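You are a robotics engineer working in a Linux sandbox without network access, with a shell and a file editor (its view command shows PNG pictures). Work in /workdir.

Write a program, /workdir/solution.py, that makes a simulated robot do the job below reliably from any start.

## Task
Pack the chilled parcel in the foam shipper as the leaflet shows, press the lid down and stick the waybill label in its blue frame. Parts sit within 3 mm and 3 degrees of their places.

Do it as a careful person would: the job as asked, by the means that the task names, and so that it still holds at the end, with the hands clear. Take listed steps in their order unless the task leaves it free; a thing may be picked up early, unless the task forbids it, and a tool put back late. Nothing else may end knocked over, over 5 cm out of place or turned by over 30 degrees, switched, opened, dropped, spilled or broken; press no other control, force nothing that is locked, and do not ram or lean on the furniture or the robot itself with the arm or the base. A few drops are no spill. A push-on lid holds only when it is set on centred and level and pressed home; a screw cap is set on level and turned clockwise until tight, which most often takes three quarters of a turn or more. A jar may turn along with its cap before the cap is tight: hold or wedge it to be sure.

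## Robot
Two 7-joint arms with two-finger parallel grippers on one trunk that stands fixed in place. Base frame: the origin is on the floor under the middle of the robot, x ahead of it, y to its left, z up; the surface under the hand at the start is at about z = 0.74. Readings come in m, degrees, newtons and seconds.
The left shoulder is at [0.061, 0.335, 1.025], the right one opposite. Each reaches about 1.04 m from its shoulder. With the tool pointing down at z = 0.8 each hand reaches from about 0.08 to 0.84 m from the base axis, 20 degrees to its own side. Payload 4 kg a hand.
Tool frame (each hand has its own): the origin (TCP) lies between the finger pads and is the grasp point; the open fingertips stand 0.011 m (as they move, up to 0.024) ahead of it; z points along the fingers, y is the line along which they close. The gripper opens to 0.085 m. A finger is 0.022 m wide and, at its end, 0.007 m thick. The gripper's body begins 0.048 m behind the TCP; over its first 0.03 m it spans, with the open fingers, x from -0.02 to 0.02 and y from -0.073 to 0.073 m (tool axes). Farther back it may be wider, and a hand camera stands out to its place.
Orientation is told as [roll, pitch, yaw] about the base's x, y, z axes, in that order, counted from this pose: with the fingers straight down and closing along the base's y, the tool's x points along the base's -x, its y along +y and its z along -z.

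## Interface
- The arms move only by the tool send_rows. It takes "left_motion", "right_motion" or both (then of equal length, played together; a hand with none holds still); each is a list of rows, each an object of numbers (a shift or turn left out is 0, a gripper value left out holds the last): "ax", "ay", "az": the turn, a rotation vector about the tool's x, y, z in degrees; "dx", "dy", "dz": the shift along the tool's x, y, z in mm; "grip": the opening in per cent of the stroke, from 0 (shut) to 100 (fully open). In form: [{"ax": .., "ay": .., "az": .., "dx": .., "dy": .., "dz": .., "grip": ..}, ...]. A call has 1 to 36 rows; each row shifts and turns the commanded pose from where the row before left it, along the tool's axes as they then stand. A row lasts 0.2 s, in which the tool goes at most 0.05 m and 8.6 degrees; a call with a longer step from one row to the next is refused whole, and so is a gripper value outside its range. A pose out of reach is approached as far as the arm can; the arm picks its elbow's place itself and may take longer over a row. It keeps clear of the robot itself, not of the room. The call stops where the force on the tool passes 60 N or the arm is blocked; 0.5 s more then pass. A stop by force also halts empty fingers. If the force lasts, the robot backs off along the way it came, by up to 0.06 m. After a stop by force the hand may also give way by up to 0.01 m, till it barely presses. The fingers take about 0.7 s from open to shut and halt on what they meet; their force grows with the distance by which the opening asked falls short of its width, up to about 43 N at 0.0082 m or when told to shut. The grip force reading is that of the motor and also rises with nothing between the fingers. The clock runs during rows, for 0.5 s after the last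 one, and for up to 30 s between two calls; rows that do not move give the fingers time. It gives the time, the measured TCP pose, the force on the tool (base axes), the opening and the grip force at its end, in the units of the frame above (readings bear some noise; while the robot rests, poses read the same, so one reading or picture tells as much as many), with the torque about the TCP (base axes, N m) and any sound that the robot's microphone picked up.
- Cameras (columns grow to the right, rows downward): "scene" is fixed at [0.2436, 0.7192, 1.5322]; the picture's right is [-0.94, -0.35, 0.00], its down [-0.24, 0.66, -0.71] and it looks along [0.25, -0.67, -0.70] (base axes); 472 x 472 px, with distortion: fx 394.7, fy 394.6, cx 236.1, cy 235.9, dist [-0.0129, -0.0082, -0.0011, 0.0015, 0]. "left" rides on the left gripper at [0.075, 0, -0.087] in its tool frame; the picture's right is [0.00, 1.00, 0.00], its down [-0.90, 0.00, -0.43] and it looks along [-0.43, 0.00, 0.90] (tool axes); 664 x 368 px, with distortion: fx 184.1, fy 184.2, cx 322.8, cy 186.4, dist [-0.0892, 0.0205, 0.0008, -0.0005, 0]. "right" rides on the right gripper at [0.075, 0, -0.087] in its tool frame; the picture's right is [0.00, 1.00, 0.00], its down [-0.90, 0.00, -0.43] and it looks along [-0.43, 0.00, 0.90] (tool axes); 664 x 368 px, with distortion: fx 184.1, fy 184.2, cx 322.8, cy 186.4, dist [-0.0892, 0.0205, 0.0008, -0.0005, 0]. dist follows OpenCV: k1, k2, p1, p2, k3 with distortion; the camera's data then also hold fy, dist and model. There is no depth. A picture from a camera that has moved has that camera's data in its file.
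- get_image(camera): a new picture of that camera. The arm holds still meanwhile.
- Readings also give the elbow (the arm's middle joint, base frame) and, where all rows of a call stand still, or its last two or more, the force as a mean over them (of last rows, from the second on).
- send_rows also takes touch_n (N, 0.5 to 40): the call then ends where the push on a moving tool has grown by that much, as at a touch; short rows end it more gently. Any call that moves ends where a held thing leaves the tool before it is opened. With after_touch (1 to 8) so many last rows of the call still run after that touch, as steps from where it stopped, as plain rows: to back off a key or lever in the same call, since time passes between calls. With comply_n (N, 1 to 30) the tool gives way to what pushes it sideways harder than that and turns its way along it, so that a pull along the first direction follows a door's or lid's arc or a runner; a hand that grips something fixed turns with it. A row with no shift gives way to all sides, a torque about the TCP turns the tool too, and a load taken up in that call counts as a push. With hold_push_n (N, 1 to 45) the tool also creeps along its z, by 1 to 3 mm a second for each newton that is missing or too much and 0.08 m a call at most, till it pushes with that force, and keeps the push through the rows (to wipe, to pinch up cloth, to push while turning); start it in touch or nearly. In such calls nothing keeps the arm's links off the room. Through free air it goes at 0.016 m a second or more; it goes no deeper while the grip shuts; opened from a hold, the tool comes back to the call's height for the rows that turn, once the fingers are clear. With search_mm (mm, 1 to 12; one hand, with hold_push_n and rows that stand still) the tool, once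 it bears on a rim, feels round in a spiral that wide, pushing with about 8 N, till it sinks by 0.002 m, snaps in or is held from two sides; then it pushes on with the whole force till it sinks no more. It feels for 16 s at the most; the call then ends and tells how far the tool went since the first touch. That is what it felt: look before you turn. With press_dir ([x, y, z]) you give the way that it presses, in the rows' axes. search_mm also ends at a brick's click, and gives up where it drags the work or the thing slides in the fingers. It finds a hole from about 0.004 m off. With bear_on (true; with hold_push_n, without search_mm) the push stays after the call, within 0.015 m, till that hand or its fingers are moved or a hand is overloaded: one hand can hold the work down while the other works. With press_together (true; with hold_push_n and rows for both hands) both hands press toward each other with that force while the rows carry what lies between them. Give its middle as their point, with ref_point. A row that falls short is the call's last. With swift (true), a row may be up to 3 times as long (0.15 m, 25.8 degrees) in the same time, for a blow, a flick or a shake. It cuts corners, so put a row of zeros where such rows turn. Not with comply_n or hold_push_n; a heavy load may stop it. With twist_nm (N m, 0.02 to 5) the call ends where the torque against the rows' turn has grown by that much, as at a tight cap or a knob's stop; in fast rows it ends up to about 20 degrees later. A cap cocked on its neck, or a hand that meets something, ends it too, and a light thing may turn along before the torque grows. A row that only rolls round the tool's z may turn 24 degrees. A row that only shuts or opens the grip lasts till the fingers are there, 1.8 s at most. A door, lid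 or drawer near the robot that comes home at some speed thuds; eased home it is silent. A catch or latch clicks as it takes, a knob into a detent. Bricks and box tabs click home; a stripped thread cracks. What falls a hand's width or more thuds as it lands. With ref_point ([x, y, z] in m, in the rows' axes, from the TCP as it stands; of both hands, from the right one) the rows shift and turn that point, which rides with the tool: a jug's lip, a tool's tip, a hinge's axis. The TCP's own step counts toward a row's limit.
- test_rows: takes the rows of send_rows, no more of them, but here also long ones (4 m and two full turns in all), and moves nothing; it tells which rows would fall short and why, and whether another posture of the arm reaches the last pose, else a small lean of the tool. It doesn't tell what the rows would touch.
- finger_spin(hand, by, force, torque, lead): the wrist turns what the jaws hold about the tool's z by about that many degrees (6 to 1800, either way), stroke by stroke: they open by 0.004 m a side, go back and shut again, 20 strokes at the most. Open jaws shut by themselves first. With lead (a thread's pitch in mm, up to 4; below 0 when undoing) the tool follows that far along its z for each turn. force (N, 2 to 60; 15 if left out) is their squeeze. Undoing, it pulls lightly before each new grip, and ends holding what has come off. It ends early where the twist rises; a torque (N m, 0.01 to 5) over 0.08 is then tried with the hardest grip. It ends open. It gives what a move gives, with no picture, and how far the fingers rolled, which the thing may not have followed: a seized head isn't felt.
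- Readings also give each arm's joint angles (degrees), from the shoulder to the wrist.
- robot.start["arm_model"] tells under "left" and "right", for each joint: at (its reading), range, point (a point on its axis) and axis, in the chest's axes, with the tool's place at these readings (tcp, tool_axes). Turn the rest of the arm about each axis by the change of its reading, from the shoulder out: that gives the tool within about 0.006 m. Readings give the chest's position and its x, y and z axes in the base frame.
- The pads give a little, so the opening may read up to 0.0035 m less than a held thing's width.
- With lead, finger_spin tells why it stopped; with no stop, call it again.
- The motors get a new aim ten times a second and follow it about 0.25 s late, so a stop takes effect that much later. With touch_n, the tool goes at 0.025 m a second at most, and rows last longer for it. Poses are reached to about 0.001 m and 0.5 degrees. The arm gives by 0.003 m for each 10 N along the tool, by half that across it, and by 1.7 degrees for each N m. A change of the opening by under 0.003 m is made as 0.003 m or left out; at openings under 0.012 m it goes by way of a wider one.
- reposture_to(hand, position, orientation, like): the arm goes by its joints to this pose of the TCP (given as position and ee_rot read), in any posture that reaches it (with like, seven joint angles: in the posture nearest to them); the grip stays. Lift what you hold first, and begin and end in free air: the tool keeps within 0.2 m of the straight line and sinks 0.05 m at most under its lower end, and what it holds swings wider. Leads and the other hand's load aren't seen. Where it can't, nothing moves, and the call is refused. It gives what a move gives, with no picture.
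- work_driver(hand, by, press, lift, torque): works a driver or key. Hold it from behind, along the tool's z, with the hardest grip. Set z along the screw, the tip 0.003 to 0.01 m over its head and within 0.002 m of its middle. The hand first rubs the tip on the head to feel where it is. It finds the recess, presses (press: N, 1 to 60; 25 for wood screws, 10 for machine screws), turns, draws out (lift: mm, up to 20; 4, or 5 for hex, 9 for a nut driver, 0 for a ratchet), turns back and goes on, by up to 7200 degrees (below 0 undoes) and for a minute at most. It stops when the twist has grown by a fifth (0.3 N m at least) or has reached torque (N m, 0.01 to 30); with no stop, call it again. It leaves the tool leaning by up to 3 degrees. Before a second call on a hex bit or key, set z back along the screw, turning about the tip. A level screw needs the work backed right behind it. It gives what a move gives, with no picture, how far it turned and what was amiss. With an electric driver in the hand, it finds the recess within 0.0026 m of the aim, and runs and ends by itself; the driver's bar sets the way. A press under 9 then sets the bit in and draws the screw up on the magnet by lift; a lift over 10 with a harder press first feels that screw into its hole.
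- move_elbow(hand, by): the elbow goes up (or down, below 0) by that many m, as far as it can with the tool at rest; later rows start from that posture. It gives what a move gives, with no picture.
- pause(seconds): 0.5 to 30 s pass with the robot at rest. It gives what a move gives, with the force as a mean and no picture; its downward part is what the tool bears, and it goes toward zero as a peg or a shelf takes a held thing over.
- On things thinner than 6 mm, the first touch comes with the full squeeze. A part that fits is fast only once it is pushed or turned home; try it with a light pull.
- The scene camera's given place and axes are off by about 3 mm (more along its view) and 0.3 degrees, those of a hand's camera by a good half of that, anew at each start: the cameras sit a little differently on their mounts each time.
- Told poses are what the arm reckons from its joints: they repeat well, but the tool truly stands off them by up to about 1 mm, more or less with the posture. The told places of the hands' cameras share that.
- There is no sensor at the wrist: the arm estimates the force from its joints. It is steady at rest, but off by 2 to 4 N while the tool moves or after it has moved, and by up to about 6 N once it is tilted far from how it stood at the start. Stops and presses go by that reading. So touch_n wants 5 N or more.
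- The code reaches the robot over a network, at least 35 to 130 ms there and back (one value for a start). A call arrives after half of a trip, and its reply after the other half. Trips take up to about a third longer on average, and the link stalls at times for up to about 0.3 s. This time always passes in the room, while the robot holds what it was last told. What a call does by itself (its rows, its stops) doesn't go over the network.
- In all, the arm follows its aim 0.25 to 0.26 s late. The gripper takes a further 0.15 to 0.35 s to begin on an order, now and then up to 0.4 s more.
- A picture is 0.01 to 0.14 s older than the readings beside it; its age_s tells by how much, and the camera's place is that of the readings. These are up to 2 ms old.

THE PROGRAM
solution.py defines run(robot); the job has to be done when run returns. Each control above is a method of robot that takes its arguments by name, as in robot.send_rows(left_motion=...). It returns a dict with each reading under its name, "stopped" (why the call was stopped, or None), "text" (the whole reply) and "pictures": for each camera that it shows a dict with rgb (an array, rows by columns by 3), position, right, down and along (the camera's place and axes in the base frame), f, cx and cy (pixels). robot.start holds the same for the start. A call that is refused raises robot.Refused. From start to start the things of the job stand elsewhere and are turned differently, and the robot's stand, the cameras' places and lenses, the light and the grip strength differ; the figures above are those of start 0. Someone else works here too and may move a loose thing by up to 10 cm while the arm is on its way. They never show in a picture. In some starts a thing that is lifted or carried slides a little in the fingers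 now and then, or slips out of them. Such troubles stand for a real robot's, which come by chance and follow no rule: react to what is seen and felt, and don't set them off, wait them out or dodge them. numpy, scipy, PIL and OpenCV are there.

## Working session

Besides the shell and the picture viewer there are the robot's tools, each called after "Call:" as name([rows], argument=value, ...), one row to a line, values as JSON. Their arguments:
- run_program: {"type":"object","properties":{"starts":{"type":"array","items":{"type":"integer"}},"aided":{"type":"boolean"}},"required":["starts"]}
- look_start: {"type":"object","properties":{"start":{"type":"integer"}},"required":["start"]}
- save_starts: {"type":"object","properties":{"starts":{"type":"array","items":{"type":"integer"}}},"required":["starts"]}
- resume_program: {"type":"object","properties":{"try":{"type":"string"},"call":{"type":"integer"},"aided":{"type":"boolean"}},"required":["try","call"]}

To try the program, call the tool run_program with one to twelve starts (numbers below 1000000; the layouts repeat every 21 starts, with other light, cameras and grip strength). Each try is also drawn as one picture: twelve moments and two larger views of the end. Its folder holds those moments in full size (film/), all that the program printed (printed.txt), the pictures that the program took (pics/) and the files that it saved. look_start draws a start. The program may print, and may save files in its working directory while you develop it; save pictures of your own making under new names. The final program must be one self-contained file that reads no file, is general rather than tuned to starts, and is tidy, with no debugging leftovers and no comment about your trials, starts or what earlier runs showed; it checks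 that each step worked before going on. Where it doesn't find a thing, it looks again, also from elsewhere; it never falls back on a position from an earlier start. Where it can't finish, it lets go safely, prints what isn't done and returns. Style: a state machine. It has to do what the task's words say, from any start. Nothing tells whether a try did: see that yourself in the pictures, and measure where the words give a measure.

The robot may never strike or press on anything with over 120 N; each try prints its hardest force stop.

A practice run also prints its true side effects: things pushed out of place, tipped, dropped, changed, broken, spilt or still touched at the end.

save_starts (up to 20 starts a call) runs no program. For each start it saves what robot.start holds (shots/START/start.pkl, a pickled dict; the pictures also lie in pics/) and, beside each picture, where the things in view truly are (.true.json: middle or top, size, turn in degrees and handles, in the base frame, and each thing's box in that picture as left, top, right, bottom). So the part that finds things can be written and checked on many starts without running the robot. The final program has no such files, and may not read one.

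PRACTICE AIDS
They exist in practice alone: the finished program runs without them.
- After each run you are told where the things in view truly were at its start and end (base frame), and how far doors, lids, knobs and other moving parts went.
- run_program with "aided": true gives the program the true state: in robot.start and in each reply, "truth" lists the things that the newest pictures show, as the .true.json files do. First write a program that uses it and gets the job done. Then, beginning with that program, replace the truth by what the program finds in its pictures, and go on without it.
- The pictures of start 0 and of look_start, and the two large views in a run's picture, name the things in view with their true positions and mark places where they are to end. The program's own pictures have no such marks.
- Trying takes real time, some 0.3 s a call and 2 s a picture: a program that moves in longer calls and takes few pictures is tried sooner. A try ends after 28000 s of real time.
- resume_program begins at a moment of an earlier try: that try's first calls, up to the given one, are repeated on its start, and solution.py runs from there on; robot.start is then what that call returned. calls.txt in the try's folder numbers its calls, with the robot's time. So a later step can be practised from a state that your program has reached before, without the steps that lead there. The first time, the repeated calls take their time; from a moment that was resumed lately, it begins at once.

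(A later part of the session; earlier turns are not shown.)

```bash
cd /workdir && cat src/p60*.py src/p65*.py src/p68*.py
```

```text
# ---------------------------------------------------------------- grasps and places

class Place:
    """Where a part belongs, in the shipper's axes; it passes the rim shifted by `bias`.
    A place that isn't `packed` is a spot elsewhere, in the base's axes."""

    def __init__(self, kind, pose, bias=(0, 0, 0), packed=True):
        self.kind, self.pose, self.bias, self.packed = kind, pose, np.array(bias, float), packed


PACKING = ([Place(LONG_DIVIDER, Pose.flat(0, 0, FLOOR, 0))]
           + [Place(SHORT_DIVIDER, Pose.flat(0.030 * a, 0, FLOOR, 90)) for a in SIDES]
           + [Place(HONEY, Pose.flat(0, 0.0302 * b, FLOOR, 0)) for b in SIDES]
           + [Place(CHILLI, Pose.flat(0.0602 * a, 0.0302 * b, FLOOR, 0)) for a in SIDES for b in SIDES]
           + [Place(BRICK, Pose.flat(0.1075 * a, 0.030 * b, FLOOR, 90), (-0.002 * a, -0.0005 * b, 0))
              for a in SIDES for b in SIDES]
           + [Place(LID, Pose.flat(0, 0, LEDGE, 0))])
LID_PLACE = PACKING[-1]
LABEL_PLACE = Place(LABEL, Pose.flat(0, 0, LEDGE + LID_TOP, 0))


class Grasp:
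    """A way to hold a thing across its `width`: `tool` is the hand's pose in the thing's axes, once the fingers have
    `tipped` it square to the pads. They come over it by `depth` at their `opening`, and let go to `release`."""

    def __init__(self, tool, width, opening, release, depth, cost, tipped):
        self.tool, self.width, self.opening, self.release = tool, width, opening, release
        self.depth, self.cost, self.tipped = depth, cost, tipped

    def on(self, thing):
        """The hand's pose as it takes the thing."""
        return thing.pose @ self.tipped @ self.tool


def top_grasp(kind, width, opening, release, low, side, pitch, x=0.0, lean=0.0, cost=0.0):
    """The pads meet the thing at `x` along it and reach from the height `low` up to its top; `side` and `pitch`
    turn the hand in the thing's axes; a divider may be tipped by `lean` in its rack."""
    axes, swing, depth = hand_axes(side, pitch), np.radians(pitch), kind.height - low
    back = depth / 2 * np.cos(swing)
    contact = np.array([x, 0, low + back * np.cos(swing) + 0.011 * abs(np.sin(swing))])
    cost += abs(pitch) / 12 + (pitch / 30) ** 2 + (pitch < 0) + abs(lean) / 3
    return Grasp(Pose(contact - (tip_ahead(width) - back) * axes[:, 2], axes), width, opening, release, depth, cost,
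                 Pose(R=turn((1, 0, 0), lean)))


def divider_grasps(kind, offsets):
    return [top_grasp(kind, 0.003, 0.020, 0.014, low, side, pitch, x, lean, cost)
            for low, cost in ((0.014, 0), (0.022, 8)) for side in (0, 180) for x in offsets
            for pitch in (0, 12, 24, 33, 42, -12, -24) for lean in (0, 3, -3, 6, -6, 9, -9)]


def bottle_grasps(kind):
    return [top_grasp(kind, 0.035, 0.055, 0.047, 0.059, side, pitch) for side in range(0, 360, 30)
            for pitch in (0, 12, 24, 36, -15, -30)]


PITCHES = (0, 10, 20, 30, 40, -10, -20, -30)
GRASPS = {
    LONG_DIVIDER: divider_grasps(LONG_DIVIDER, (0.0,)),
    SHORT_DIVIDER: divider_grasps(SHORT_DIVIDER, (-0.030, -0.021, 0.021, 0.030)),
    CHILLI: bottle_grasps(CHILLI),
    HONEY: bottle_grasps(HONEY),
    BRICK: [top_grasp(BRICK, 0.019, opening, 0.026, 0.0495, side, pitch, x, cost=cost)
            for side in (0, 180) for pitch in PITCHES
            for opening, x, cost in ((0.036, 0, 0), (0.031, -0.015, 6), (0.031, 0.015, 6))],
    LID: [top_grasp(LID, 0.041, FULL_OPENING, FULL_OPENING, LID_TOP + 0.001, side, pitch, x) for side in (0, 180)
          for x in (-HANDLE_AT, HANDLE_AT) for pitch in PITCHES],
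}
# Grasps that only serve to set a thing down nearer by.
SPARE_GRASPS = {
    BRICK: [top_grasp(BRICK, 0.055, 0.075, 0.07, 0.04, side, pitch) for side in (90, 270) for pitch in PITCHES],
}


class Plan:
    """One part's move: the arm and grasp that take it, and its place, turned by `spin`.
    A plan with a `sequel` ends where the other hand takes the part over. The hold on a fallen divider is `unsure`."""

    def __init__(self, arm, thing, grasp, place, spin, cost):
        self.arm, self.thing, self.grasp, self.place, self.spin, self.cost = arm, thing, grasp, place, spin, cost
        self.in_hand, self.release, self.tries = grasp.tool.inv(), grasp.release, 0
        self.sequel, self.unsure = None, thing.fallen and thing.kind in DIVIDERS

    def pick(self):
        return self.grasp.on(self.thing)

    def before(self, room_to_spare):
        """The hand's pose before it comes over the thing."""
        pick = self.pick()
        return pick.moved((-pick.R[:, 2] if self.thing.fallen else UP) * (self.grasp.depth + room_to_spare))

    def note_hold(self, tool):
        """Notes where the thing sits in fingers that have shut on it at this pose: they square it to the pads."""
        self.in_hand.p[[0, 2]] = tool.local(self.thing.pose.p)[[0, 2]]

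    def note_slide(self, view, shape):
        """Notes how the thing sits in the fingers if this view shows that it has slid."""
        tool = self.arm.pose
        held, (x, y, _) = tool @ self.in_hand, tool.R.T
        free = freedoms(("shift", x, 0.002), ("shift", y, 0.001), ("shift", UP, 0.008), ("turn", y, 6))
        free[-1, :3] = np.cross(free[-1, 3:], held.p - tool.p)
        for ways in (free,) if self.unsure else (free[:-1], free):
            fit = max((Fit(shape, held.raised(-sunk), [view], ways, reaches=(6, 4, 2, 2))
                       for sunk in (0, 0.008, 0.016, 0.024, -0.008)), key=lambda fit: round(fit.share, 1))
            if fit.good(0.7):
                if self.unsure or fit.pose.angle_to(held) > 3:
                    self.in_hand = tool.inv() @ fit.pose.moved(y * (y @ (held.p - fit.pose.p)))
                elif abs(fit.pose.p[2] - held.p[2]) > 0.0025:
                    self.in_hand = tool.inv() @ held.at_height(fit.pose.p[2])
                return

    def turn_back(self, room):
        """Makes the spot from which the thing was taken its place; or, if it had fallen, a free one nearby.
        Gives the hand's pose there."""
        spots = (spot for spot in (free_spots(room, self.thing) if self.thing.fallen else ())
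                 if np.isfinite(effort(room, self.arm, spot @ self.in_hand.inv(), self.release, self.thing)))
        self.place, self.spin, self.sequel = Place(self.thing.kind, next(spots, self.thing.pose), packed=False), 0, None
        return self.put(room)

    def held_kind(self):
        return SQUEEZED_LID if self.thing.kind is LID and self.arm.width < 0.06 else self.thing.kind

    def is_held(self):
        if self.thing.kind is LID:
            return 0.03 < self.arm.width < 0.075
        return max(-0.005, -0.5 * self.grasp.width) < self.arm.width - self.grasp.width < 0.003

    def check_hold(self):
        if not self.is_held():
            raise Setback(f"the {self.thing.kind.name} has slipped out")

    def outline(self):
        """Points round the held thing, in tool axes."""
        return self.in_hand.at(self.held_kind().corners)

    def target(self, room):
        frame = room.one(SHIPPER).pose if self.place.packed else Pose()
        return frame @ self.place.pose @ Pose.flat(0, 0, 0, self.spin)

    def put(self, room):
        return self.target(room) @ self.in_hand.inv()


def effort(room, arm, tool, opening, thing, least_gap=0.001):
    """How awkward it is for the hand to come down to a pose: infinite if it is out of reach or blocked."""
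    cost = arm.kinematics.posture(tool, 0.727)[1] + (min(0, arm.kinematics.outward * tool.p[1] + 0.08) / 0.08) ** 2
    if np.isfinite(cost):
        cost += arm.kinematics.posture(tool.raised(0.04), 0.733)[1]
    if np.isfinite(cost):
        gaps = room.gaps(tool.at(hand_points(opening)), thing, heed=0.015)
        cost += np.inf if gaps.min() < least_gap else 4 * ((1 - np.minimum(gaps, 0.015) / 0.015) ** 2).sum()
    return cost


def pick_effort(room, arm, thing, grasp):
    """The effort of taking a thing in a grasp. To take a fallen one, the fingers may brush its surroundings."""
    return effort(room, arm, grasp.on(thing), grasp.opening, thing, -0.001 if thing.fallen else 0.001)


def best_put(room, arm, thing, grasp, target, place):
    """The plan that sets a thing in this grasp down at the target pose with the least effort."""
    cost, spin = min((effort(room, arm, target @ Pose.flat(0, 0, 0, spin) @ grasp.tool, grasp.release, thing), spin)
                     for spin in range(0, 360, thing.kind.period or 30))
    return Plan(arm, thing, grasp, place, spin, grasp.cost + cost)


def best_plan(room, arms, thing, grasps, target, place):
    """The easiest way to take a thing to the target pose, or None."""
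    best, least = None, np.inf
    for arm, grasp in itertools.product(arms, sorted(grasps, key=lambda grasp: grasp.cost)):
        cost = 1.5 * arms.index(arm)
        if cost + grasp.cost < least:
            cost += pick_effort(room, arm, thing, grasp)
        if cost + grasp.cost < least:
            plan = best_put(room, arm, thing, grasp, target, place)
            if cost + plan.cost < least:
                best, least = plan, cost + plan.cost
    return best


def free_spots(room, thing):
    """Poses on the table at which a thing would stand free, the nearest first."""
    spots = [Pose.flat(x, y, TABLE, yaw) for x in np.arange(0.34, 0.7, 0.04) for y in np.arange(-0.44, 0.45, 0.04)
             for yaw in (0, 45, 90, 135)[:4 if thing.kind.period else 1]]
    return (spot for spot in sorted(spots, key=lambda spot: apart(spot, thing.pose))
            if room.gaps(spot.at(thing.kind.corners), thing)[1:].min() > 0.035)


def staging_plan(room, arms, thing, target):
    """A way to set a thing down on a free spot from which it can be packed, or None."""
    kind = thing.kind
    for spot in itertools.islice(free_spots(room, thing), 40):
        place = Place(kind, spot, packed=False)
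        plan = best_plan(room, arms, thing, GRASPS[kind] + SPARE_GRASPS.get(kind, []), spot, place)
        if plan and best_plan(room, arms, Thing(kind, spot), GRASPS[kind], target, place):
            return plan
    return None


def viewpoint(room, arm, spot, offset, side):
    """The hand's pose at which its camera, about at this offset from a spot, sees it clear of the fingers."""
    eye = spot + offset
    for _ in range(2):
        axes = hand_axes(side, 8 + np.degrees(np.arctan2((spot - eye) @ heading(side), (eye - spot)[2])))
        pose = arm.within_reach(arm.aloft(Pose(eye - axes @ CAMERA_AT, axes), room))
        eye = pose.at(CAMERA_AT)
    return pose


def easiest_views(room, arms, spot, height):
    """The arm, and three poses of it, from which its camera sees a spot best from about this height over it."""
    options = []
    for arm, side in itertools.product(arms, range(0, 360, 30)):
        offsets = height * np.array([(-0.3, -0.55, 1), (0.35, 0, 1), (-0.3, 0.55, 1)]) @ turn(UP, side).T
        poses = [viewpoint(room, arm, spot, offset, side) for offset in offsets]
        cost = sum(effort(room, arm, pose, FULL_OPENING, None) / 3 + 30 * np.linalg.norm(pose.at(CAMERA_AT) - eye)
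                   for pose, eye in zip(poses, spot + offsets))
        options.append((cost + 2 * arms.index(arm) + arm.aim.angle_to(poses[0]) / 60, arm, poses))
    _, arm, poses = min(options, key=first)
    return arm, poses[::-1] if apart(arm.aim, poses[-1]) < apart(arm.aim, poses[0]) else poses


def easiest_press(room, arms, spots):
    """The arm, and its poses, that press best on these spots of the lid."""
    best, least = (None, None), np.inf
    for pitch, arm, side in itertools.product((0, 10, 20, 32), arms, range(0, 360, 30)):
        pads = [fingertips(spot, hand_axes(room.one(LID).pose.yaw + side, pitch)) for spot in spots]
        cost = pitch / 2 + arms.index(arm) + arm.aim.angle_to(pads[0]) / 90 + (side % 90 > 0)
        if cost < least:
            cost += np.mean([effort(room, arm, pad.raised(0.02), 0.0, None) for pad in pads])
        if cost < least:
            best, least = (arm, pads), cost
    return best


# ---------------------------------------------------------------- handling the label

LABEL_BITE = 0.018                      # how far the fingers reach over the label's short edge
LABEL_OPENING = 0.028
PANEL = 2 * LABEL_HALF[0] / 3           # the label bends much like three stiff panels on springy hinges
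FAR_EDGE, FAR_PANEL = Pose((LABEL_HALF[0], 0, 0)), (LABEL_HALF[0] - PANEL / 2, 0, 0)
# The far panel's rise in degrees while it is steered, while it is checked, and once the glue has taken.
STEEP, SHALLOW, LAID = 28, 12, -20
# How a hand may stand to watch the label: its distance, height and pitch.
STANCES = ((0.10, 0.06, 35), (0.14, 0.06, 43), (0.19, 0.06, 53), (0.15, 0.10, 35), (0.12, 0.08, 20), (0.16, 0.07, 25))


def label_hold(x, height, slope, flip, swing):
    """A hand that holds a sheet by its faces, in the axes of the label or its frame: the fingertips are at x and
    `height`, and the pads slope down along x. `flip` tells the camera's side; `swing` turns the pads in their plane."""
    axes = hand_axes(90 * flip, 0, flip * (90 - slope)) @ turn((0, 1, 0), swing)
    return Pose(np.array([x, 0, height]) - tip_ahead(0) * axes[:, 2], axes)


class LabelPlan:
    """The label's move: the arm, its pinch on the feeder, and the end of the frame from which it is laid."""

    def __init__(self, arm, thing, flip, swing, pinch_slope, end, slope):
        self.arm, self.thing, self.flip, self.swing, self.slope = arm, thing, flip, swing, slope
        self.pinch = label_hold(LABEL_BITE - LABEL_HALF[0], 0, pinch_slope, flip, swing)
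        self.end, self.hanging = Pose.flat(0, 0, LID_TOP, end), 44 + slope / 2
        self.shift, self.release, self.tries = Pose(), 0.012, 0

    def pick(self):
        return self.thing.pose @ self.pinch

    def turn_back(self, room):
        return self.pick()

    def outline(self):
        """Where the label's far end may hang, in tool axes."""
        down = -label_hold(0, 0, self.slope, self.flip, self.swing).R[2]
        return (tip_ahead(0) + 3 * PANEL - LABEL_BITE) * np.array([UP, down])

    def frame(self, room):
        return room.one(LID).pose @ self.end

    def laying(self, room, rise):
        """The hand's pose while the label rests on its far edge and the far panel rises by this angle.
        Below 0 that panel lies flat, and the middle one comes down."""
        lengths = np.array([PANEL - LABEL_BITE, PANEL, PANEL])
        slopes = np.radians([self.slope, (self.slope + 2 * rise) / 3 + 5, max(rise, 0)])
        x, height = LABEL_HALF[0] - lengths @ np.cos(slopes), lengths @ np.sin(slopes)
        return self.frame(room) @ self.shift @ label_hold(x, height, self.slope, self.flip, self.swing)

    def arc(self, room, high, low):
        return [self.laying(room, rise) for rise in np.linspace(high, low, int((high - low) / 4) + 2)]


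def label_plan(room, arms):
    """The easiest way to take the label to its frame that the other arm can watch, or None."""
    label, options = room.one(LABEL), []
    for (arm, watcher), flip, swing in itertools.product((arms, arms[::-1]), SIDES, (0, 12, -12, 24, -24, 36, -36)):
        pinches, back = [], -0.03 * label.pose.R[:, 0]
        for slope in (15, 25, 35, 45):
            tool = LabelPlan(arm, label, flip, swing, slope, 0, 44).pick()
            cost = sum(effort(room, arm, pose, LABEL_OPENING, label) for pose in (tool, tool.moved(back)))
            pinches.append((cost / 2 + (slope / 15) ** 2 + abs(swing) / 2, slope))
        pinch_cost, pinch_slope = min(pinches)
        for end, slope in itertools.product((0, 180), range(44, 81, 6)):
            plan = LabelPlan(arm, label, flip, swing, pinch_slope, end, slope)
            cost = sum(effort(room, arm, plan.laying(room, rise), plan.release, label) for rise in (plan.hanging, LAID))
            options.append((pinch_cost + cost / 2 + slope / 4, plan, watcher))
    return next((plan for cost, plan, watcher in sorted(options, key=first)
                 if np.isfinite(cost) and len(lookouts(room, watcher, plan)) > 2), None)


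def lookouts(room, arm, plan):
    """Poses from which the arm sees the label's far panel, clear of the arm that lays it, the best first."""
    frame, options = plan.frame(room), []
    sweep = plan.arc(room, plan.hanging + 20, LAID)[::-6] + [plan.arm.aim]
    bodies = [plan.arm.body(pose, plan.release) for pose in sweep]
    for side, (distance, height, pitch) in itertools.product(range(75, 286, 15), STANCES):
        post = frame @ Pose(FAR_PANEL - distance * heading(side) + height * UP, hand_axes(side, pitch))
        cost = 50 * (distance + height) + abs(side - 180) / 30 + effort(room, arm, post, FULL_OPENING, None)
        if np.isfinite(cost):
            options.append((cost + arm.crowding(post, FULL_OPENING, bodies), post))
    return [post for cost, post in sorted(options, key=first) if np.isfinite(cost)]


def sight_frame(view, last):
    """The pose of the blue frame, from its far end in this view; None if it isn't about where it was."""
    edges = [line.only(line.points[:, 0] > 0.03) for line in frame_lines(0.0, pitch=0.003)]
    fit = Fit(lambda eye: edges, last, [view], reaches=(7, 4, 2, 2))
    return fit.pose if fit.good() and apart(fit.pose, last) < 0.008 else None


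def shows_paper(view, pose):
    """Tells whether this view shows paper where a label at this pose would lie."""
    points = pose.at([(x, y, 0) for x in np.linspace(-0.03, 0.05, 9) for y in np.linspace(-0.03, 0.03, 7)])
    seen = view.sees(points)
    return view.sample(view.plane("is paper"), view.project(points))[seen].sum() > 0.4 * seen.sum()


def ink(view, pose, half):
    """The print on a flat patch, one value a millimetre: how much darker it is than its paper."""
    xs, ys = (np.arange(-round(1000 * h), round(1000 * h) + 1) / 1000 for h in half)
    uv = view.project(pose.at(np.stack(np.meshgrid(xs, ys, [0.0], indexing="ij"), -1)[:, :, 0]))
    light = cv2.GaussianBlur(view.sample(np.ascontiguousarray(view.rgb[..., 2]), uv), (0, 0), 1.0) + 1
    paper = cv2.morphologyEx(light, cv2.MORPH_CLOSE, np.ones((17, 17)))
    return (1 - light / paper) * cv2.erode(view.sample(view.clear, uv), np.ones((5, 5)))


class Print:
    """The print on the label's far panel, as a view shows it on the label at a known pose."""

    HALF = np.array([PANEL / 2, LABEL_HALF[1]]) - 0.002

    def __init__(self, view, pose):
        self.ink = ink(view, pose @ Pose(FAR_PANEL), self.HALF)

    def match(self, view, last, rise=0.0):
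        """The pose that the label will take in the axes of the frame, which was last seen at `last`, if its far
        panel is let down from about this rise. None if the view doesn't show both."""
        frame = sight_frame(view, last)
        if not frame:
            return None

        def scores(x, y, yaw, rise, reach=0.0):
            edge = frame @ Pose.flat(x / 1000, y / 1000, 0, yaw) @ FAR_EDGE @ Pose(R=turn((0, 1, 0), rise))
            seen = ink(view, edge @ Pose((-PANEL / 2, 0, 0)), self.HALF + (0, reach))
            return cv2.matchTemplate(seen, self.ink, cv2.TM_CCOEFF_NORMED)[0]

        grid = list(itertools.product(range(-27, 28, 3), range(-15, 16, 5)))
        rough = np.array([scores(x, 0, yaw, rise, 0.03) for x, yaw in grid])
        node, y = np.unravel_index(rough.argmax(), rough.shape)
        start = np.array([grid[node][0], y - 30, grid[node][1], rise])
        simplex = start + np.vstack([np.zeros(4), np.diag([1.5, 1, 2, 5])])
        best = optimize.minimize(lambda x: -scores(*x)[0], start, method="Nelder-Mead",
                                 options={"initial_simplex": simplex, "xatol": 0.05})
        return Pose.flat(*best.x[:2] / 1000, 0, best.x[2]) if best.fun < -0.7 else None


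# ---------------------------------------------------------------- finding things

STOCK = {LID: 1, LABEL: 1, CHILLI: 4, HONEY: 2, BRICK: 4, LONG_DIVIDER: 1, SHORT_DIVIDER: 2}
DIVIDERS = (LONG_DIVIDER, SHORT_DIVIDER)
BENCH = (0.22, 0.96, -0.68, 0.60)
CROWDED = 0.35                          # the share of its edges that a part still shows among its like


def around(pose, radius):
    return pose.p[0] - radius, pose.p[0] + radius, pose.p[1] - radius, pose.p[1] + radius


def racked(rack, views):
    """Fits of the dividers that stand in a rack at this pose."""
    fits = [(kind, Fit(kind.shape, rack @ Pose((0, slot, RACK_TOP)), views, reaches=(4, 2, 2)))
            for kind, slot in zip((LONG_DIVIDER, SHORT_DIVIDER, SHORT_DIVIDER), RACK_SLOTS)]
    return [(kind, fit) for kind, fit in fits if fit.good(0.3)]


def find_rack(views):
    """The pose of the divider rack, or None."""
    poses = [Fit(RACK.shape, pose, views, reaches=(8, 4, 2, 2)).pose
             for pose, score in RACK.spot(views, BENCH, 4) if score > 0.55]
    poses = [pose if pose.R[0, 1] < 0 else pose @ Pose.flat(0, 0, 0, 180) for pose in poses]
    return max(poses, key=lambda pose: sum(fit.share for _, fit in racked(pose, views)), default=None)


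def spot_shipper(views):
    """The rough pose of the open shipper, which the lid resembles, or None."""
    lids = [fit.pose for fit in LID.find(views, BENCH) if fit.good(0.5)]
    spots = [pose for pose, score in SHIPPER.spot(views, BENCH, 3)
             if score > 0.35 and not any(apart(pose, lid) < 0.08 for lid in lids)]
    return spots[0] if spots else None


def sight_shipper(room, views, guesses=()):
    """Notes where these views show the shipper, or its lid once that is on: about where it was, or near
    one of the guesses. Tells whether they show it."""
    shipper, lid = room.one(SHIPPER), room.at(LID_PLACE)
    top, fits = lid or shipper, []
    for guess in [top.pose] + [top.likeliest(guess) for guess in guesses]:
        contents = [guess.at(top.pose.local(thing.corners())) for thing in room.things if thing.place and not lid]
        fits.append(Fit(top.kind.shape, guess, [view.without(contents) for view in views], reaches=(7, 4, 2, 2)))
    fit = max(fits, key=lambda fit: fit.share * fit.good())
    if fit.good(0.72):
        room.move(shipper, Pose.flat(*fit.pose.p[:2], TABLE, fit.pose.yaw))
    return fit.good(0.72)


def find_lid(views, last):
    """The pose of the lid, which may lie tilted on other things, near its last pose; or None."""
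    guesses = [last] + [pose for base in (0, 0.03, LEDGE, 0.075)
                        for pose, _ in LID.spot(views, around(last, 0.16), 1, TABLE + base)]
    fits = [Fit(LID.shape, pose @ Pose(R=turn((1, 0, 0), lean)), views, 2 * ANYHOW, reaches=(14, 10, 7, 4, 2, 2))
            for pose in guesses for lean in (0, 12, -12)]
    fit = max(fits, key=lambda fit: fit.share * fit.good())
    return fit.pose if fit.good(0.6) else None


def locate(room, thing, views, radius=0.14):
    """Notes where these views show a loose thing and its like nearby. Tells whether they show the thing."""
    kind = thing.kind
    if kind in DIVIDERS or room.in_shipper(thing.pose):
        fit = Fit(kind.top_shape, thing.pose, views, reaches=(6, 3, 2))
        if fit.good(CROWDED):
            room.move(thing, fit.pose)
        if fit.good(CROWDED) or kind in DIVIDERS:
            return fit.good(CROWDED)
    loose = room.loose(kind)
    fits = [fit for fit in kind.find(views, around(thing.pose, radius), len(loose) + 1, [thing.pose])
            if fit.good() and not room.in_shipper(fit.pose)]
    for other, fit in sorted(itertools.product(loose, fits), key=lambda pair: apart(pair[0].pose, pair[1].pose)):
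        if other in loose and fit in fits and apart(other.pose, fit.pose) < (1.5 * radius if other is thing else 0.02):
            room.move(other, fit.pose)
            loose.remove(other)
            fits.remove(fit)
    return thing not in loose


def stands_packed(thing, view):
    """Tells whether this view shows a packed part in its place."""
    fit = Fit(thing.kind.top_shape, thing.pose, [view], reaches=(6, 3, 2))
    return fit.good(CROWDED) and apart(fit.pose, thing.pose) < 0.004


def align_on_finger(view, tool, opening):
    """Corrects a view's camera by where it shows the other hand's finger against the divider that this holds."""
    finger = np.vstack(finger_sections(opening)[:2]) * [1, np.sign(tool.local(view.camera.p)[1]), 1]
    sideways = freedoms(("shift", tool.R[:, 0], 0.003))
    fit = Fit(lambda eye: [silhouette("blue", [finger], eye, 0.002)], tool, [view], sideways)
    if fit.good(0.35):
        view.camera = view.camera.moved(tool.p - fit.pose.p)
```

```bash
cd /workdir && cat src/p69*.py
```

```text
# ---------------------------------------------------------------- finding what has fallen

def skin(pieces, count=600):
    """Points spread evenly over convex pieces, and their outward normals, as long as the area that each stands for."""
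    hulls = [spatial.ConvexHull(piece) for piece in pieces]
    a, b, c = np.vstack([hull.points[hull.simplices] for hull in hulls]).transpose(1, 0, 2)
    areas = np.r_[0, np.cumsum(np.linalg.norm(np.cross(b - a, c - a), axis=1) / 2)]
    share, face = np.modf(np.interp(np.arange(0.5, count) / count * areas[-1], areas, np.arange(len(areas))))
    face, mix = face.astype(int), (np.arange(count) * 0.618034 % 1)[:, None]
    points = a[face] + np.sqrt(share)[:, None] * ((b - a)[face] * mix + (c - a)[face] * (1 - mix))
    return points, np.vstack([hull.equations[:, :3] for hull in hulls])[face] * areas[-1] / count


class Look:
    """How a kind of part looks however it lies: its convex pieces, the mask of its colour, and the marks
    on it, which are dark in the picture plane `plane` and tell its top from its bottom."""

    # The search's rounds: how many poses go on, their steps in metres, the pictures' blur, every which point counts.
    ROUNDS = ((400, 0.012, 3, 7), (120, 0.006, 2, 5), (40, 0.003, 1, 3), (12, 0.0012, 0.5, 1), (4, 0.0005, 0.5, 1))

    def __init__(self, kind, pieces, mask, plane, marks):
        self.kind, self.mask, self.plane, self.middle = kind, mask, plane, UP * kind.height / 2
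        self.marks = np.array(marks) - self.middle
        points, normals = skin(pieces)
        coloured = spatial.distance.cdist(points, marks).min(1) > (0.004 if kind.period else 0.012)
        self.points, self.normals = points[coloured] - self.middle, normals[coloured]
        self.levers = np.sqrt(self.points.var(0).sum() - self.points.var(0))

    def evidence(self, view, bare, known):
        """For each pixel: 1 if it shows the colour and no known thing explains that, -1 if the part can't be there,
        and about 0 where it may be hidden."""
        alike = [t.corners() for t in known if t.kind in LOOKS and LOOKS[t.kind].mask == self.mask]
        mask = view.plane(self.mask)
        return view.without(alike).clear * (mask - (1 - mask) * (0.25 + 0.75 * bare.clear))

    def overlaps(self, sights, centres, turns, every):
        """For each view and pose: the evidence summed over the part's picture, and that picture's area."""
        points = centres[:, None] + self.points[::every] @ turns.transpose(0, 2, 1)
        normals = self.normals[::every] @ turns.transpose(0, 2, 1)
        sunk, sums = (np.minimum(points[..., 2].min(1) - TABLE, 0) / 0.01) ** 2, []
        for view, evidence in sights:
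            rays = view.camera.p - points
            weights = np.maximum((rays * normals).sum(-1), 0) / np.linalg.norm(rays, axis=-1) ** 3
            values = view.sample(evidence, view.project(points)) - sunk[:, None]
            sums.append(((weights * values).sum(1), weights.sum(1)))
        return np.array(sums).transpose(1, 0, 2)

    def find(self, views, room, area, sought=None):
        """The pose of such a part in the area, or None. The things in the room are known, but for the sought one."""
        known = [thing for thing in room.things if thing is not sought]
        cover = [t.pose.at(body.corners) for t in known if t.kind is not RACK for body in t.kind.bodies
                 if body.corners[:, 2].max() > FLOOR]
        bare = [view.without(cover) for view in views]
        rng, maps = np.random.default_rng(0), [self.evidence(*pair, known) for pair in zip(views, bare)]
        grid = np.mgrid[area[0]:area[1]:0.008, area[2]:area[3]:0.008, TABLE:TABLE + 0.11:10j].reshape(3, -1).T
        columns, blurred = grid.reshape(-1, 10, 3), [cv2.GaussianBlur(image.clip(0), (0, 0), 4) for image in maps]
        votes = np.array([view.sample(image, view.project(columns)) for view, image in zip(views, blurred)])
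        votes = (votes.sum(0) - votes.max(0)).ravel() ** 3 + 1e-12
        centres = grid[rng.choice(len(grid), 1500, p=votes / votes.sum())]
        turns = Rotation.random(1500, rng).as_matrix()
        for keep, step, blur, every in self.ROUNDS:
            sights = [(view, cv2.GaussianBlur(image, (0, 0), blur)) for view, image in zip(views, maps)]
            best = self.overlaps(sights, centres, turns, every)[0].sum(0)
            order = np.argsort(-best)[:keep]
            centres, turns, best = centres[order], turns[order], best[order]
            for _ in range(60):
                steps = step * rng.normal(size=(keep, 6)) * (rng.random((keep, 6)) < 0.5)
                tried = (np.clip(centres + steps[:, :3], grid[0], grid[-1] + 0.02 * UP),
                         turns @ Rotation.from_rotvec(steps[:, 3:] / self.levers).as_matrix())
                score = self.overlaps(sights, *tried, every)[0].sum(0)
                better = score > best
                centres[better], turns[better], best[better] = tried[0][better], tried[1][better], score[better]
        k = np.argmax(best)
        found = Pose(centres[k], turns[k])
        shown = np.sort(np.divide(*self.overlaps(sights, centres, turns, 1)[..., k]))
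        if shown[-2] < 0.12 or room.gaps(found.at(self.points), sought).min() > 0.012:
            return None
        ways = [found @ Pose(R=turn((1, 0, 0), flip)) for flip in (0, 180)[:2 if self.kind.period else 1]]
        found = min(ways, key=lambda way: self.marks_brightness(way, bare) - 20 * way.R[2, 2])
        return self.at_rest(found @ Pose(-self.middle))

    def marks_brightness(self, middle, views):
        """How bright the spots are at which the marks would be, above all in the views where nothing can hide them."""
        samples = []
        for view in views:
            uv = view.project(middle.at(self.marks[self.marks[:, 1] * middle.local(view.camera.p)[1] >= 0]))
            samples.append((view.sample(view.plane(self.plane), uv), view.sample(view.clear, uv) + 0.02))
        values, weights = np.hstack(samples)
        return np.average(values, weights=weights)

    def at_rest(self, pose):
        """The pose, laid flat on the table if it nearly is. A bottle is turned so that its y is level."""
        R, middle = pose.R, pose.at(self.middle)
        if not self.kind.period:
            R = R @ turn(UP, bearing(R[2]))
        up = np.round(R[2])
        flat = Pose(R=R @ Rotation.align_vectors([unit(R[2])], [unit(up)])[0].as_matrix())
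        heights = flat.at(self.kind.corners - self.middle)[:, 2]
        if np.linalg.norm(R[2] - up) < 0.15 and middle[2] + heights.min() < TABLE + 0.005:
            R, middle[2] = flat.R, TABLE - heights.min()
        return Pose(middle, R) @ Pose(-self.middle)


def card_look(kind, slots, bottom):
    """A divider's marks are its slots, which begin at the height `bottom`."""
    marks = [(x, 0, bottom + z) for x in slots for z in np.arange(0.002, 0.02, 0.002)]
    return Look(kind, [kind.corners], "is card", "brown", marks)


WHOLE_BOTTLE = [BOTTLE_PIECES[0], np.vstack([BOTTLE_PIECES[1], circle(0.026, 0)])]
LOOKS = {
    CHILLI: Look(CHILLI, WHOLE_BOTTLE, "is red", "red", circle(0.026, 0.022)),
    HONEY: Look(HONEY, WHOLE_BOTTLE, "is yellow", "yellow", circle(0.026, 0.022)),
    BRICK: Look(BRICK, BRICK_PIECES, "is ice", "blue",
                np.mgrid[-0.012:0.012:7j, -0.0095:0.0095:2j, 0.044:0.056:5j].reshape(3, -1).T),
    LONG_DIVIDER: card_look(LONG_DIVIDER, (-0.030, 0.030), 0.022),
    SHORT_DIVIDER: card_look(SHORT_DIVIDER, (0.0,), 0.0),
}


# ---------------------------------------------------------------- taking up what has fallen

def card_holds(stations):
    xs = sorted({side * x for x in stations for side in SIDES})
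    return [((0, 1, 0), 0.003, [(x, 0, 0.026) for x in xs]), ((0, 0, 1), 0.044, [(x, 0, 0.022) for x in xs])]


# The lines across which a part can be pinched, each with its width there and the spots to pinch.
BOTTLE_HOLDS = [(heading(side), 0.052, [(0, 0, 0.015), (0, 0, 0.028)]) for side in range(0, 180, 30)]
HOLDS = {
    CHILLI: BOTTLE_HOLDS,
    HONEY: BOTTLE_HOLDS,
    BRICK: [((1, 0, 0), 0.055, [(0, 0, 0.012), (0, 0, 0.022)]),
            ((0, 1, 0), 0.019, [(x, 0, 0.014) for x in (-0.014, 0, 0.014)])],
    LONG_DIVIDER: card_holds((0, 0.05, 0.066, 0.078)),
    SHORT_DIVIDER: card_holds((0.015, 0.032, 0.047)),
}


def pinches(thing):
    """Grasps of a fallen part. The fingers come from as straight above as the line across it allows, pitched about
    that line and leaning from it, and reach past it by their bite."""
    down = -thing.pose.R[2]
    for across, width, spots in HOLDS[thing.kind]:
        leans = (0, 14, -14, 26, -26) if thing.kind in DIVIDERS else (0,)
        for y, spot, lean, pitch, bite in itertools.product(np.outer(SIDES, across), spots, leans,
                                                            (0, 20, -20, 40, -40), (0.012, 0.006, 0.002)):
            if abs(down @ y) > 0.92:
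                break
            z = unit(down - (down @ y) * y)
            axes = np.column_stack([np.cross(y, z), y, z])
            reach = bite + width / 2 * abs(np.sin(np.radians(lean))) - 0.011 * abs(np.sin(np.radians(pitch)))
            tool = Pose(spot, axes) @ Pose(reach * UP, turn((0, 1, 0), pitch)) @ Pose(-tip_ahead(width) * UP)
            askew = Pose(spot, turn(axes[:, 0], lean)) @ Pose(-np.array(spot))
            tool, tipped = (tool, askew) if width < 0.01 else (askew @ tool, Pose())
            cost = 300 * (0.012 - bite) + (pitch / 20) ** 2 + (lean / 10) ** 2 + 30 * np.linalg.norm(spot[0])
            yield Grasp(tool, width, width + 0.017, width + 0.011, 0.04, cost, tipped)


def hands_apart(held, taken):
    """The least gap between a hand that has a part in one grasp and a hand that comes to take it in another."""
    holder = held.tool.at(np.vstack([hand_points(held.release) - back * UP for back in (0, 0.01)]))
    taker = taken.tool.at(np.vstack([hand_points(taken.opening) - back * UP for back in (0, 0.01, 0.03)]))
    return spatial.distance.cdist(holder, taker).min()


def meeting(room, giving, taking):
    """The part's pose in which one plan's hand best passes it to the other's, and the effort of both."""
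    plans, thing = (giving, taking), giving.thing
    square = Rotation.align_vectors([(0.2, -0.7 * plan.arm.kinematics.outward, -0.7) for plan in plans],
                                    [plan.grasp.tool.R[:, 2] for plan in plans])[0]
    options = []
    for x, *angles in itertools.product((0.46, 0.56), (0, 25, -25), (0, -25, -50, 25), (0, 30, -30)):
        pose = Pose((x, 0, 0.96), (Rotation.from_euler("xyz", angles, degrees=True) * square).as_matrix())
        pose = pose @ Pose(-UP * thing.kind.height / 2)
        cost = sum(effort(room, plan.arm, pose @ plan.grasp.tool, plan.grasp.opening, thing) for plan in plans)
        options.append((cost, pose))
    for cost, pose in sorted(options, key=first)[:6]:
        body = giving.arm.body(pose @ giving.grasp.tool, giving.release)
        coming = pose @ taking.grasp.tool @ Pose(-0.09 * UP)
        if np.isfinite(cost + taking.arm.crowding(coming, taking.grasp.opening, [body])):
            return cost, pose
    return np.inf, None


def rescue_plan(room, arms, thing, target, place):
    """The easiest way to pack a fallen part: in the grasp that takes it up, or else with the other hand. Or None."""
    grasps = [grasp for grasp in pinches(thing)
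              if room.gaps(grasp.on(thing).at(hand_points(grasp.width)), thing, 0.001).min() > -0.0025]
    direct = best_plan(room, arms, thing, GRASPS[thing.kind] + grasps, target, place)
    if direct or len(arms) < 2:
        return direct
    picks = [Plan(arm, thing, grasp, None, 0, grasp.cost + pick_effort(room, arm, thing, grasp))
             for arm in arms for grasp in grasps]
    puts = [plan for arm in arms for grasp in GRASPS[thing.kind] if not grasp.tipped.tilt
            for plan in [best_put(room, arm, thing, grasp, target, place)] if np.isfinite(plan.cost)]
    pairs = sorted(((pick.cost + put.cost, pick, put) for pick in picks for put in puts
                    if np.isfinite(pick.cost) and pick.arm is not put.arm), key=first)
    pairs, options = (pair for pair in pairs if hands_apart(pair[1].grasp, pair[2].grasp) > 0.015), []
    for cost, pick, put in itertools.islice(pairs, 24):
        extra, pose = meeting(room, pick, put)
        options.append((cost + extra, pick, put, pose))
    cost, pick, put, pose = min(options, key=first, default=(np.inf, None, None, None))
    if not np.isfinite(cost):
        return None
    pick.place, pick.sequel = Place(thing.kind, pose, packed=False), put
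    return pick


def free_shifts(room, thing):
    """The level shifts by which a fallen part can be slid, each with a cost that is low where it then lies free."""
    look, middle = LOOKS[thing.kind], thing.middle()
    points = thing.pose.at(look.points[::3] + look.middle)
    least = min(room.gaps(points, thing).min(), 0) - 0.002
    ends = middle + np.outer(SIDES, thing.pose.R[:, 0]) * max(thing.kind.size - 0.03, 0)
    ends[:, 2] = TABLE + 0.01
    for side in range(0, 360, 15):
        for shift in np.outer(np.arange(0.01, 0.17, 0.01), heading(thing.pose.yaw + side)):
            if room.gaps(points + shift, thing).min() < least:
                break
            free = max(room.gaps(end[None] + shift, thing, 0.07)[1:].min() for end in ends)
            yield 30 * np.linalg.norm(shift) - 400 * free + 200 * max(abs(middle[0] + shift[0] - 0.52) - 0.18, 0), shift


def drag_plan(room, arms, thing):
    """How to slide a fallen part to where it lies freer: the arm, its pose with the fingertips on the part or on the
    table behind a divider's end, and the level shift. Or None."""
    look, middle, kind = LOOKS[thing.kind], thing.middle(), thing.kind
    tops = thing.pose.at(look.points + look.middle)[unit(look.normals) @ thing.pose.R[2] > 0.7]
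    tops = sorted(((150 * np.hypot(*(top - middle)[:2]), top, 0 * UP) for top in tops), key=first)
    behind = [(4, np.r_[thing.pose.at((-side * (kind.size + 0.016), 0, z))[:2], TABLE], side * thing.pose.R[:, 0])
              for side in SIDES for z in (0.005, 0.022, 0.039) if kind in DIVIDERS]
    shifts, options = sorted(free_shifts(room, thing), key=first), []
    for (cost, spot, way), arm in itertools.product(tops[::len(tops) // 8 + 1] + behind, arms):
        strain = functools.partial(effort, room, arm, opening=0.0, thing=thing, least_gap=-0.001)
        pads = [fingertips(spot, hand_axes(thing.pose.yaw + side, pitch))
                for side in range(0, 360, 30) for pitch in (0, 25, 45)]
        pads = sorted(((strain(pad) + 20 * pad.R[2, 2], pad) for pad in pads), key=first)[:4]
        ways = [(more, shift + 0.01 * way) for more, shift in shifts if unit(shift) @ way >= 0.98 * way.any()][:12]
        options += [(cost + pad_cost + more + max(strain(pad.moved(t * shift)) for t in (0.5, 1)), arm, pad, shift)
                    for pad_cost, pad in pads if np.isfinite(pad_cost) for more, shift in ways]
    best = min(options, key=first, default=(np.inf,))
    return best[1:] if np.isfinite(best[0]) else None
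```

```bash
cd /workdir && sed -n 1,300p src/p70*.py
```

```text
# ---------------------------------------------------------------- the job

MOST_SETBACKS, MOST_SURVEYS, MOST_DRAGS = 20, 5, 8
# A part that doesn't go in is tried a little aside, in the shipper's axes.
NUDGES = 0.0015 * np.array([(0, 0, 0), (0, 0, 0), (1, 0, 0), (-1, 0, 0), (0, 1, 0), (0, -1, 0)])


class Job:
    """A state machine: each state is a method that does one step, checks it and gives the next state.
    A step that fails raises a Setback, which leads to the state `recover`."""

    def __init__(self, robot):
        self.link, self.room = Link(robot), Room()
        self.arms = [Arm(self.link, hand) for hand in HANDS]
        self.views, self.pressed = {}, set()
        self.plan = self.print = self.sought = None
        self.setbacks = self.surveys = self.drags = 0

    def run(self):
        state = self.survey
        while state:
            try:
                state = state()
            except Setback as setback:
                print(f"{state.__name__}: {setback}")
                self.setbacks += 1
                state = self.recover if self.setbacks <= MOST_SETBACKS else self.finish

    def free_arms(self):
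        return [arm for arm in self.arms if not arm.load]

    def use(self, arm):
        """Makes this arm the working one, and puts the other out of the way."""
        self.arms.sort(key=lambda other: other is not arm)
        self.arms[1].retire(self.room)
        return arm

    def look_round(self, spot, height=0.24):
        """Three views of a spot from above, with a free arm."""
        arm, poses = easiest_views(self.room, self.free_arms(), spot, height)
        self.use(arm)
        views = []
        for pose in poses:
            arm.travel(pose, self.room)
            views.append(arm.look())
        return views

    def review(self, spot):
        """Looks round a spot where something fell, and notes if that has shifted the shipper or the lid."""
        room, views = self.room, self.look_round(spot)
        for lid in room.loose(LID):
            locate(room, lid, views)
        if not sight_shipper(room, views) and apart(room.one(SHIPPER).pose, Pose(spot)) < 0.2:
            with contextlib.suppress(Setback):
                self.find_shipper()
        return views

    def look_down(self, spot, spin=0):
        """A close view of a spot from above, with a free arm."""
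        arm = self.use(self.free_arms()[0])
        axes = hand_axes(bearing(arm.aim.R[:, 0]) + spin)
        arm.travel(arm.within_reach(Pose(spot - 0.03 * axes[:, 0], axes).at_height(spot[2] + 0.15)), self.room)
        return arm.look()

    def find_shipper(self):
        """Looks for the open shipper round its last place."""
        last = self.room.one(SHIPPER).pose
        views = self.look_round(last.p)
        if not sight_shipper(self.room, views, [pose for pose, _ in SHIPPER.spot(views, around(last, 0.16), 4)]):
            raise Setback("the shipper isn't in sight")

    # ---- taking stock

    def survey(self):
        """Each arm looks over its half of the bench, each time from a little elsewhere."""
        shift = np.array([(0, 0), (-0.09, 0.07), (0.04, -0.07)][self.surveys % 3])
        self.surveys += 1
        for arm in sorted(self.free_arms(), key=lambda arm: -abs(arm.pose.p[1])):
            if arm in self.views:
                continue
            self.use(arm)
            out, views = arm.kinematics.outward, []
            for x, y, side in ((0.56, 0.42, -90), (0.56, 0.18, -90), (0.58, 0.04, 0)):
                pose = Pose((x + shift[0], out * (y + shift[1]), 1.03), hand_axes(out * side))
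                arm.travel(arm.within_reach(pose), self.room)
                views.append(arm.look())
            if not arm.calibrated:
                self.calibrate(arm, views)
            self.views[arm] = views
        return self.take_stock

    def calibrate(self, arm, views):
        """Takes the camera's colour cast from the table, and its mount error from close looks at the shipper."""
        gain = (TABLE_COLOUR / np.median(np.vstack([view.table_colours() for view in views]), 0)).astype(np.float32)
        arm.gain = arm.gain * gain
        for view in views:
            view.rgb *= gain
        pose = spot_shipper(views)
        if not pose:
            raise Setback("the shipper isn't in sight")
        for side, height in ((-60, 0.92), (10, 0.90), (100, 0.88)):
            axes = hand_axes(-arm.kinematics.outward * side)
            arm.travel(arm.within_reach(Pose(pose.p - 0.025 * axes[:, 0], axes).at_height(height)), self.room)
            views.append(arm.look())
        mount, pose = calibrate(views, SHIPPER.shape, pose, arm.mount)
        fits = [Fit(SHIPPER.shape, pose, [view], ON_LEVEL / 100, reaches=(2,)) for view in views]
        if any(fit.seen > 100 and fit.share < 0.5 for fit in fits) or not all(fit.good() for fit in fits[-3:]):
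            raise Setback("the shipper's pictures don't agree")
        arm.mount, arm.calibrated = mount, True
        self.room.things = [Thing(SHIPPER, pose)]

    def take_stock(self):
        """Notes all things that aren't packed yet."""
        room, views, self.views = self.room, sum(self.views.values(), []), {}
        if not room.one(RACK):
            rack = find_rack(views)
            if not rack:
                raise Setback("the divider rack isn't in sight")
            room.furnish(rack, views)
        held = [arm.held for arm in self.arms]
        room.things = [thing for thing in room.things if thing.place or thing.kind in (SHIPPER, RACK) or thing in held]
        rack = room.one(RACK).pose
        room.things += [Thing(kind, fit.pose) for kind, fit in racked(rack, views)]
        area = (*BENCH[:2], rack.p[1] - 0.52, rack.p[1] + 0.58)
        for kind in (LID, LABEL, CHILLI, HONEY, BRICK):
            fits = [fit for fit in kind.find(views, area, STOCK[kind] + 1) if not room.in_shipper(fit.pose)]
            room.things += [Thing(kind, fit.pose) for fit in fits[:STOCK[kind] - len(room.all(kind))]]
        for label in room.loose(LABEL):
            room.dispenser = label.pose = label.pose if label.pose.R[0, 0] > 0 else label.pose @ Pose.flat(0, 0, 0, 180)
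        for kind, look in LOOKS.items():
            pose = len(room.all(kind)) < STOCK[kind] and look.find(views, room, area)
            if pose:
                self.sought = Thing(kind, pose, fallen=True)
                room.things.append(self.sought)
                return self.seek
        return self.choose

    def look_again(self):
        return self.survey if self.surveys < MOST_SURVEYS else self.finish

    def choose(self):
        """Picks the next step of the leaflet."""
        room, self.plan = self.room, None
        if not all(map(room.at, PACKING)):
            return self.plan_move
        if LID not in self.pressed:
            return self.press_lid
        if room.at(LABEL_PLACE):
            return self.inspect_label if LABEL in self.pressed else self.press_label
        self.plan = next((arm.load for arm in self.arms if arm.load), None)
        if self.plan:
            return self.post_watcher
        return self.sight_label if room.one(LABEL) else self.look_again

    # ---- packing

    def plan_move(self):
        room, shipper, arms = self.room, self.room.one(SHIPPER).pose, self.free_arms()
        place = next(place for place in PACKING if not room.at(place))
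        loose = sorted(room.loose(place.kind), key=lambda thing: apart(thing.pose, shipper))
        target = shipper @ place.pose
        fallen, standing = ([thing for thing in loose if thing.fallen == case] for case in (True, False))
        plans = itertools.chain((rescue_plan(room, arms, thing, target, place) for thing in fallen),
                                (best_plan(room, arms, thing, GRASPS[thing.kind], target, place) for thing in standing),
                                (staging_plan(room, arms, thing, target) for thing in standing))
        self.plan = next(filter(None, plans), None)
        if self.plan:
            return self.approach
        self.sought = next(iter(fallen), None)
        return self.drag if fallen and self.drags < MOST_DRAGS else self.look_again

    def drag(self):
        """Draws a fallen part that can't be taken up out into the open, with the fingertips pressed on it."""
        self.drags += 1
        plan = drag_plan(self.room, self.free_arms(), self.sought)
        if not plan:
            return self.look_again
        arm, pad, shift = plan
        self.use(arm).travel(pad.raised(0.03), self.room, opening=0)
        arm.line(pad.raised(-0.015), 0.003, touch_n=6)
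        arm.follow(between(arm.aim, arm.aim.moved(shift), 0.005), hold_push_n=7, press_dir=(-pad.R[2]).tolist())
        arm.lift(0.05)
        self.sought.pose = self.sought.pose.moved(shift)
        return self.seek

    def approach(self):
        plan, arm = self.plan, self.use(self.plan.arm)
        planned = plan.thing.pose
        arm.travel(arm.within_reach(plan.before(0.018)), self.room, plan.grasp.opening)
        if plan.thing.fallen:
            return self.take
        if not locate(self.room, plan.thing, [arm.look()]):
            raise Setback(f"the {plan.thing.kind.name} isn't where it was")
        if apart(planned, plan.thing.pose) > 0.008 or planned.angle_to(plan.thing.pose) > 8:
            return self.choose
        return self.take

    def take(self):
        plan, arm = self.plan, self.plan.arm
        pick = plan.pick()
        arm.go(plan.before(0.005))
        if arm.line(pick, 0.005, touch_n=10):
            arm.settle(pick)
        elif not (plan.thing.fallen and arm.is_at(pick, 0.005, 3)):
            raise Setback("the fingers met something")
        arm.grip(0)
        if plan.thing.kind is LID:
            arm.follow([arm.aim])
        if not plan.is_held():
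            arm.grip(plan.grasp.opening)
            raise Setback(f"the fingers missed the {plan.thing.kind.name}")
        arm.load = plan
        if not plan.grasp.tipped.tilt:
            plan.note_hold(arm.pose)
        way_out = UP if plan.thing.fallen else (plan.thing.pose @ plan.grasp.tipped).R[:, 2]
        arm.line(arm.aim.moved(0.02 * way_out), 0.007)
        return self.carry

    def hand_over(self):
        """Passes the part to the other hand, which takes it as it has to go in."""
        giving, taking, room = self.plan, self.plan.sequel, self.room
        giver, taker = giving.arm, taking.arm
        giver.travel(giving.put(room), room)
        giving.check_hold()
        hold = giver.pose @ giving.in_hand @ taking.grasp.tool
        taker.travel(hold @ Pose(-0.09 * UP), room, taking.grasp.opening)
        taker.go(hold @ Pose(-0.05 * UP), 0.02)
        if taker.line(hold, 0.005, touch_n=8):
            taker.grip(0)
        if not taking.is_held():
            taker.grip(taking.grasp.opening)
            taker.back_off(0.09)
            raise Setback(f"the other hand missed the {giving.thing.kind.name}")
        self.plan = taker.load = taking
        giver.let_go()
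        giver.back_off(0.08)
        return self.carry

    def carry(self):
        """Brings the thing over the shipper, and looks at both."""
        plan, arm, room = self.plan, self.use(self.plan.arm), self.room
        kind = plan.thing.kind
        plan.check_hold()
        if plan.sequel:
            return self.hand_over
        if plan.unsure:
            return self.show_divider
        above = plan.put(room).raised(room.highest(plan.thing) + HEADROOM - plan.target(room).p[2])
        if kind is LID:
            above = above.moved(0.14 * above.R[:, 1] * np.sign(above.R[:, 1] @ (plan.pick().p - above.p) or 1))
        arm.travel(arm.within_reach(above), room)
        plan.check_hold()
        if not plan.place.packed:
            return self.set_down
        view = arm.look()
        if kind not in DIVIDERS:
            plan.note_slide(view, plan.held_kind().shape)
        view.hide(arm.pose.at(plan.outline()))
        if not sight_shipper(room, [view]):
            return self.seek_shipper
        return self.set_lid if plan.place is LID_PLACE else self.insert

    def seek_shipper(self):
        self.find_shipper()
        return self.carry

    def line_up(self, entry):
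        """Brings the held thing over its place and down to the entry. Gives by how much the aim must lead."""
        arm = self.plan.arm
        if apart(arm.aim, entry) > 0.004 or arm.aim.angle_to(entry) > 2:
            arm.go(arm.within_reach(entry.at_height(max(arm.aim.p[2], entry.p[2] + 0.015))))
        if not arm.line(entry, 0.005, touch_n=8):
            raise Setback(f"the {self.plan.thing.kind.name} met something above its place")
        return arm.settle(entry).p - entry.p

    def insert(self):
        """Lowers the thing till it touches, which must be where it stands on the floor."""
        plan, arm, room = self.plan, self.plan.arm, self.room
        axes = room.one(SHIPPER).pose.R
        put, bias = plan.put(room).moved(axes @ NUDGES[plan.tries % len(NUDGES)]), axes @ plan.place.bias
        rim = LIP - FLOOR
        put = put.moved(self.line_up(put.moved(bias).raised(rim + 0.005)))
        corners = [arm.aim, put.moved(bias).raised(rim - 0.006), put.raised(rim - 0.012), put.raised(0.006)]
        path = [pose for a, b in zip(corners, corners[1:]) for pose in between(a, b, 0.004)]
        arm.follow(path + between(corners[-1], put.raised(-0.01), 0.002), touch_n=8)
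        if not plan.is_held() or abs(arm.pose.p[2] - plan.put(room).p[2]) > 0.005:
            raise Setback(f"the {plan.thing.kind.name} doesn't go in")
        return self.let_go

    def set_down(self):
        """Lowers the thing onto its spot outside the shipper till it touches."""
        plan = self.plan
        put = plan.put(self.room)
        put = put.moved(self.line_up(put.raised(0.025)))
        plan.arm.line(put.raised(-0.012), 0.002, touch_n=8)
        plan.check_hold()
        return self.let_go
```

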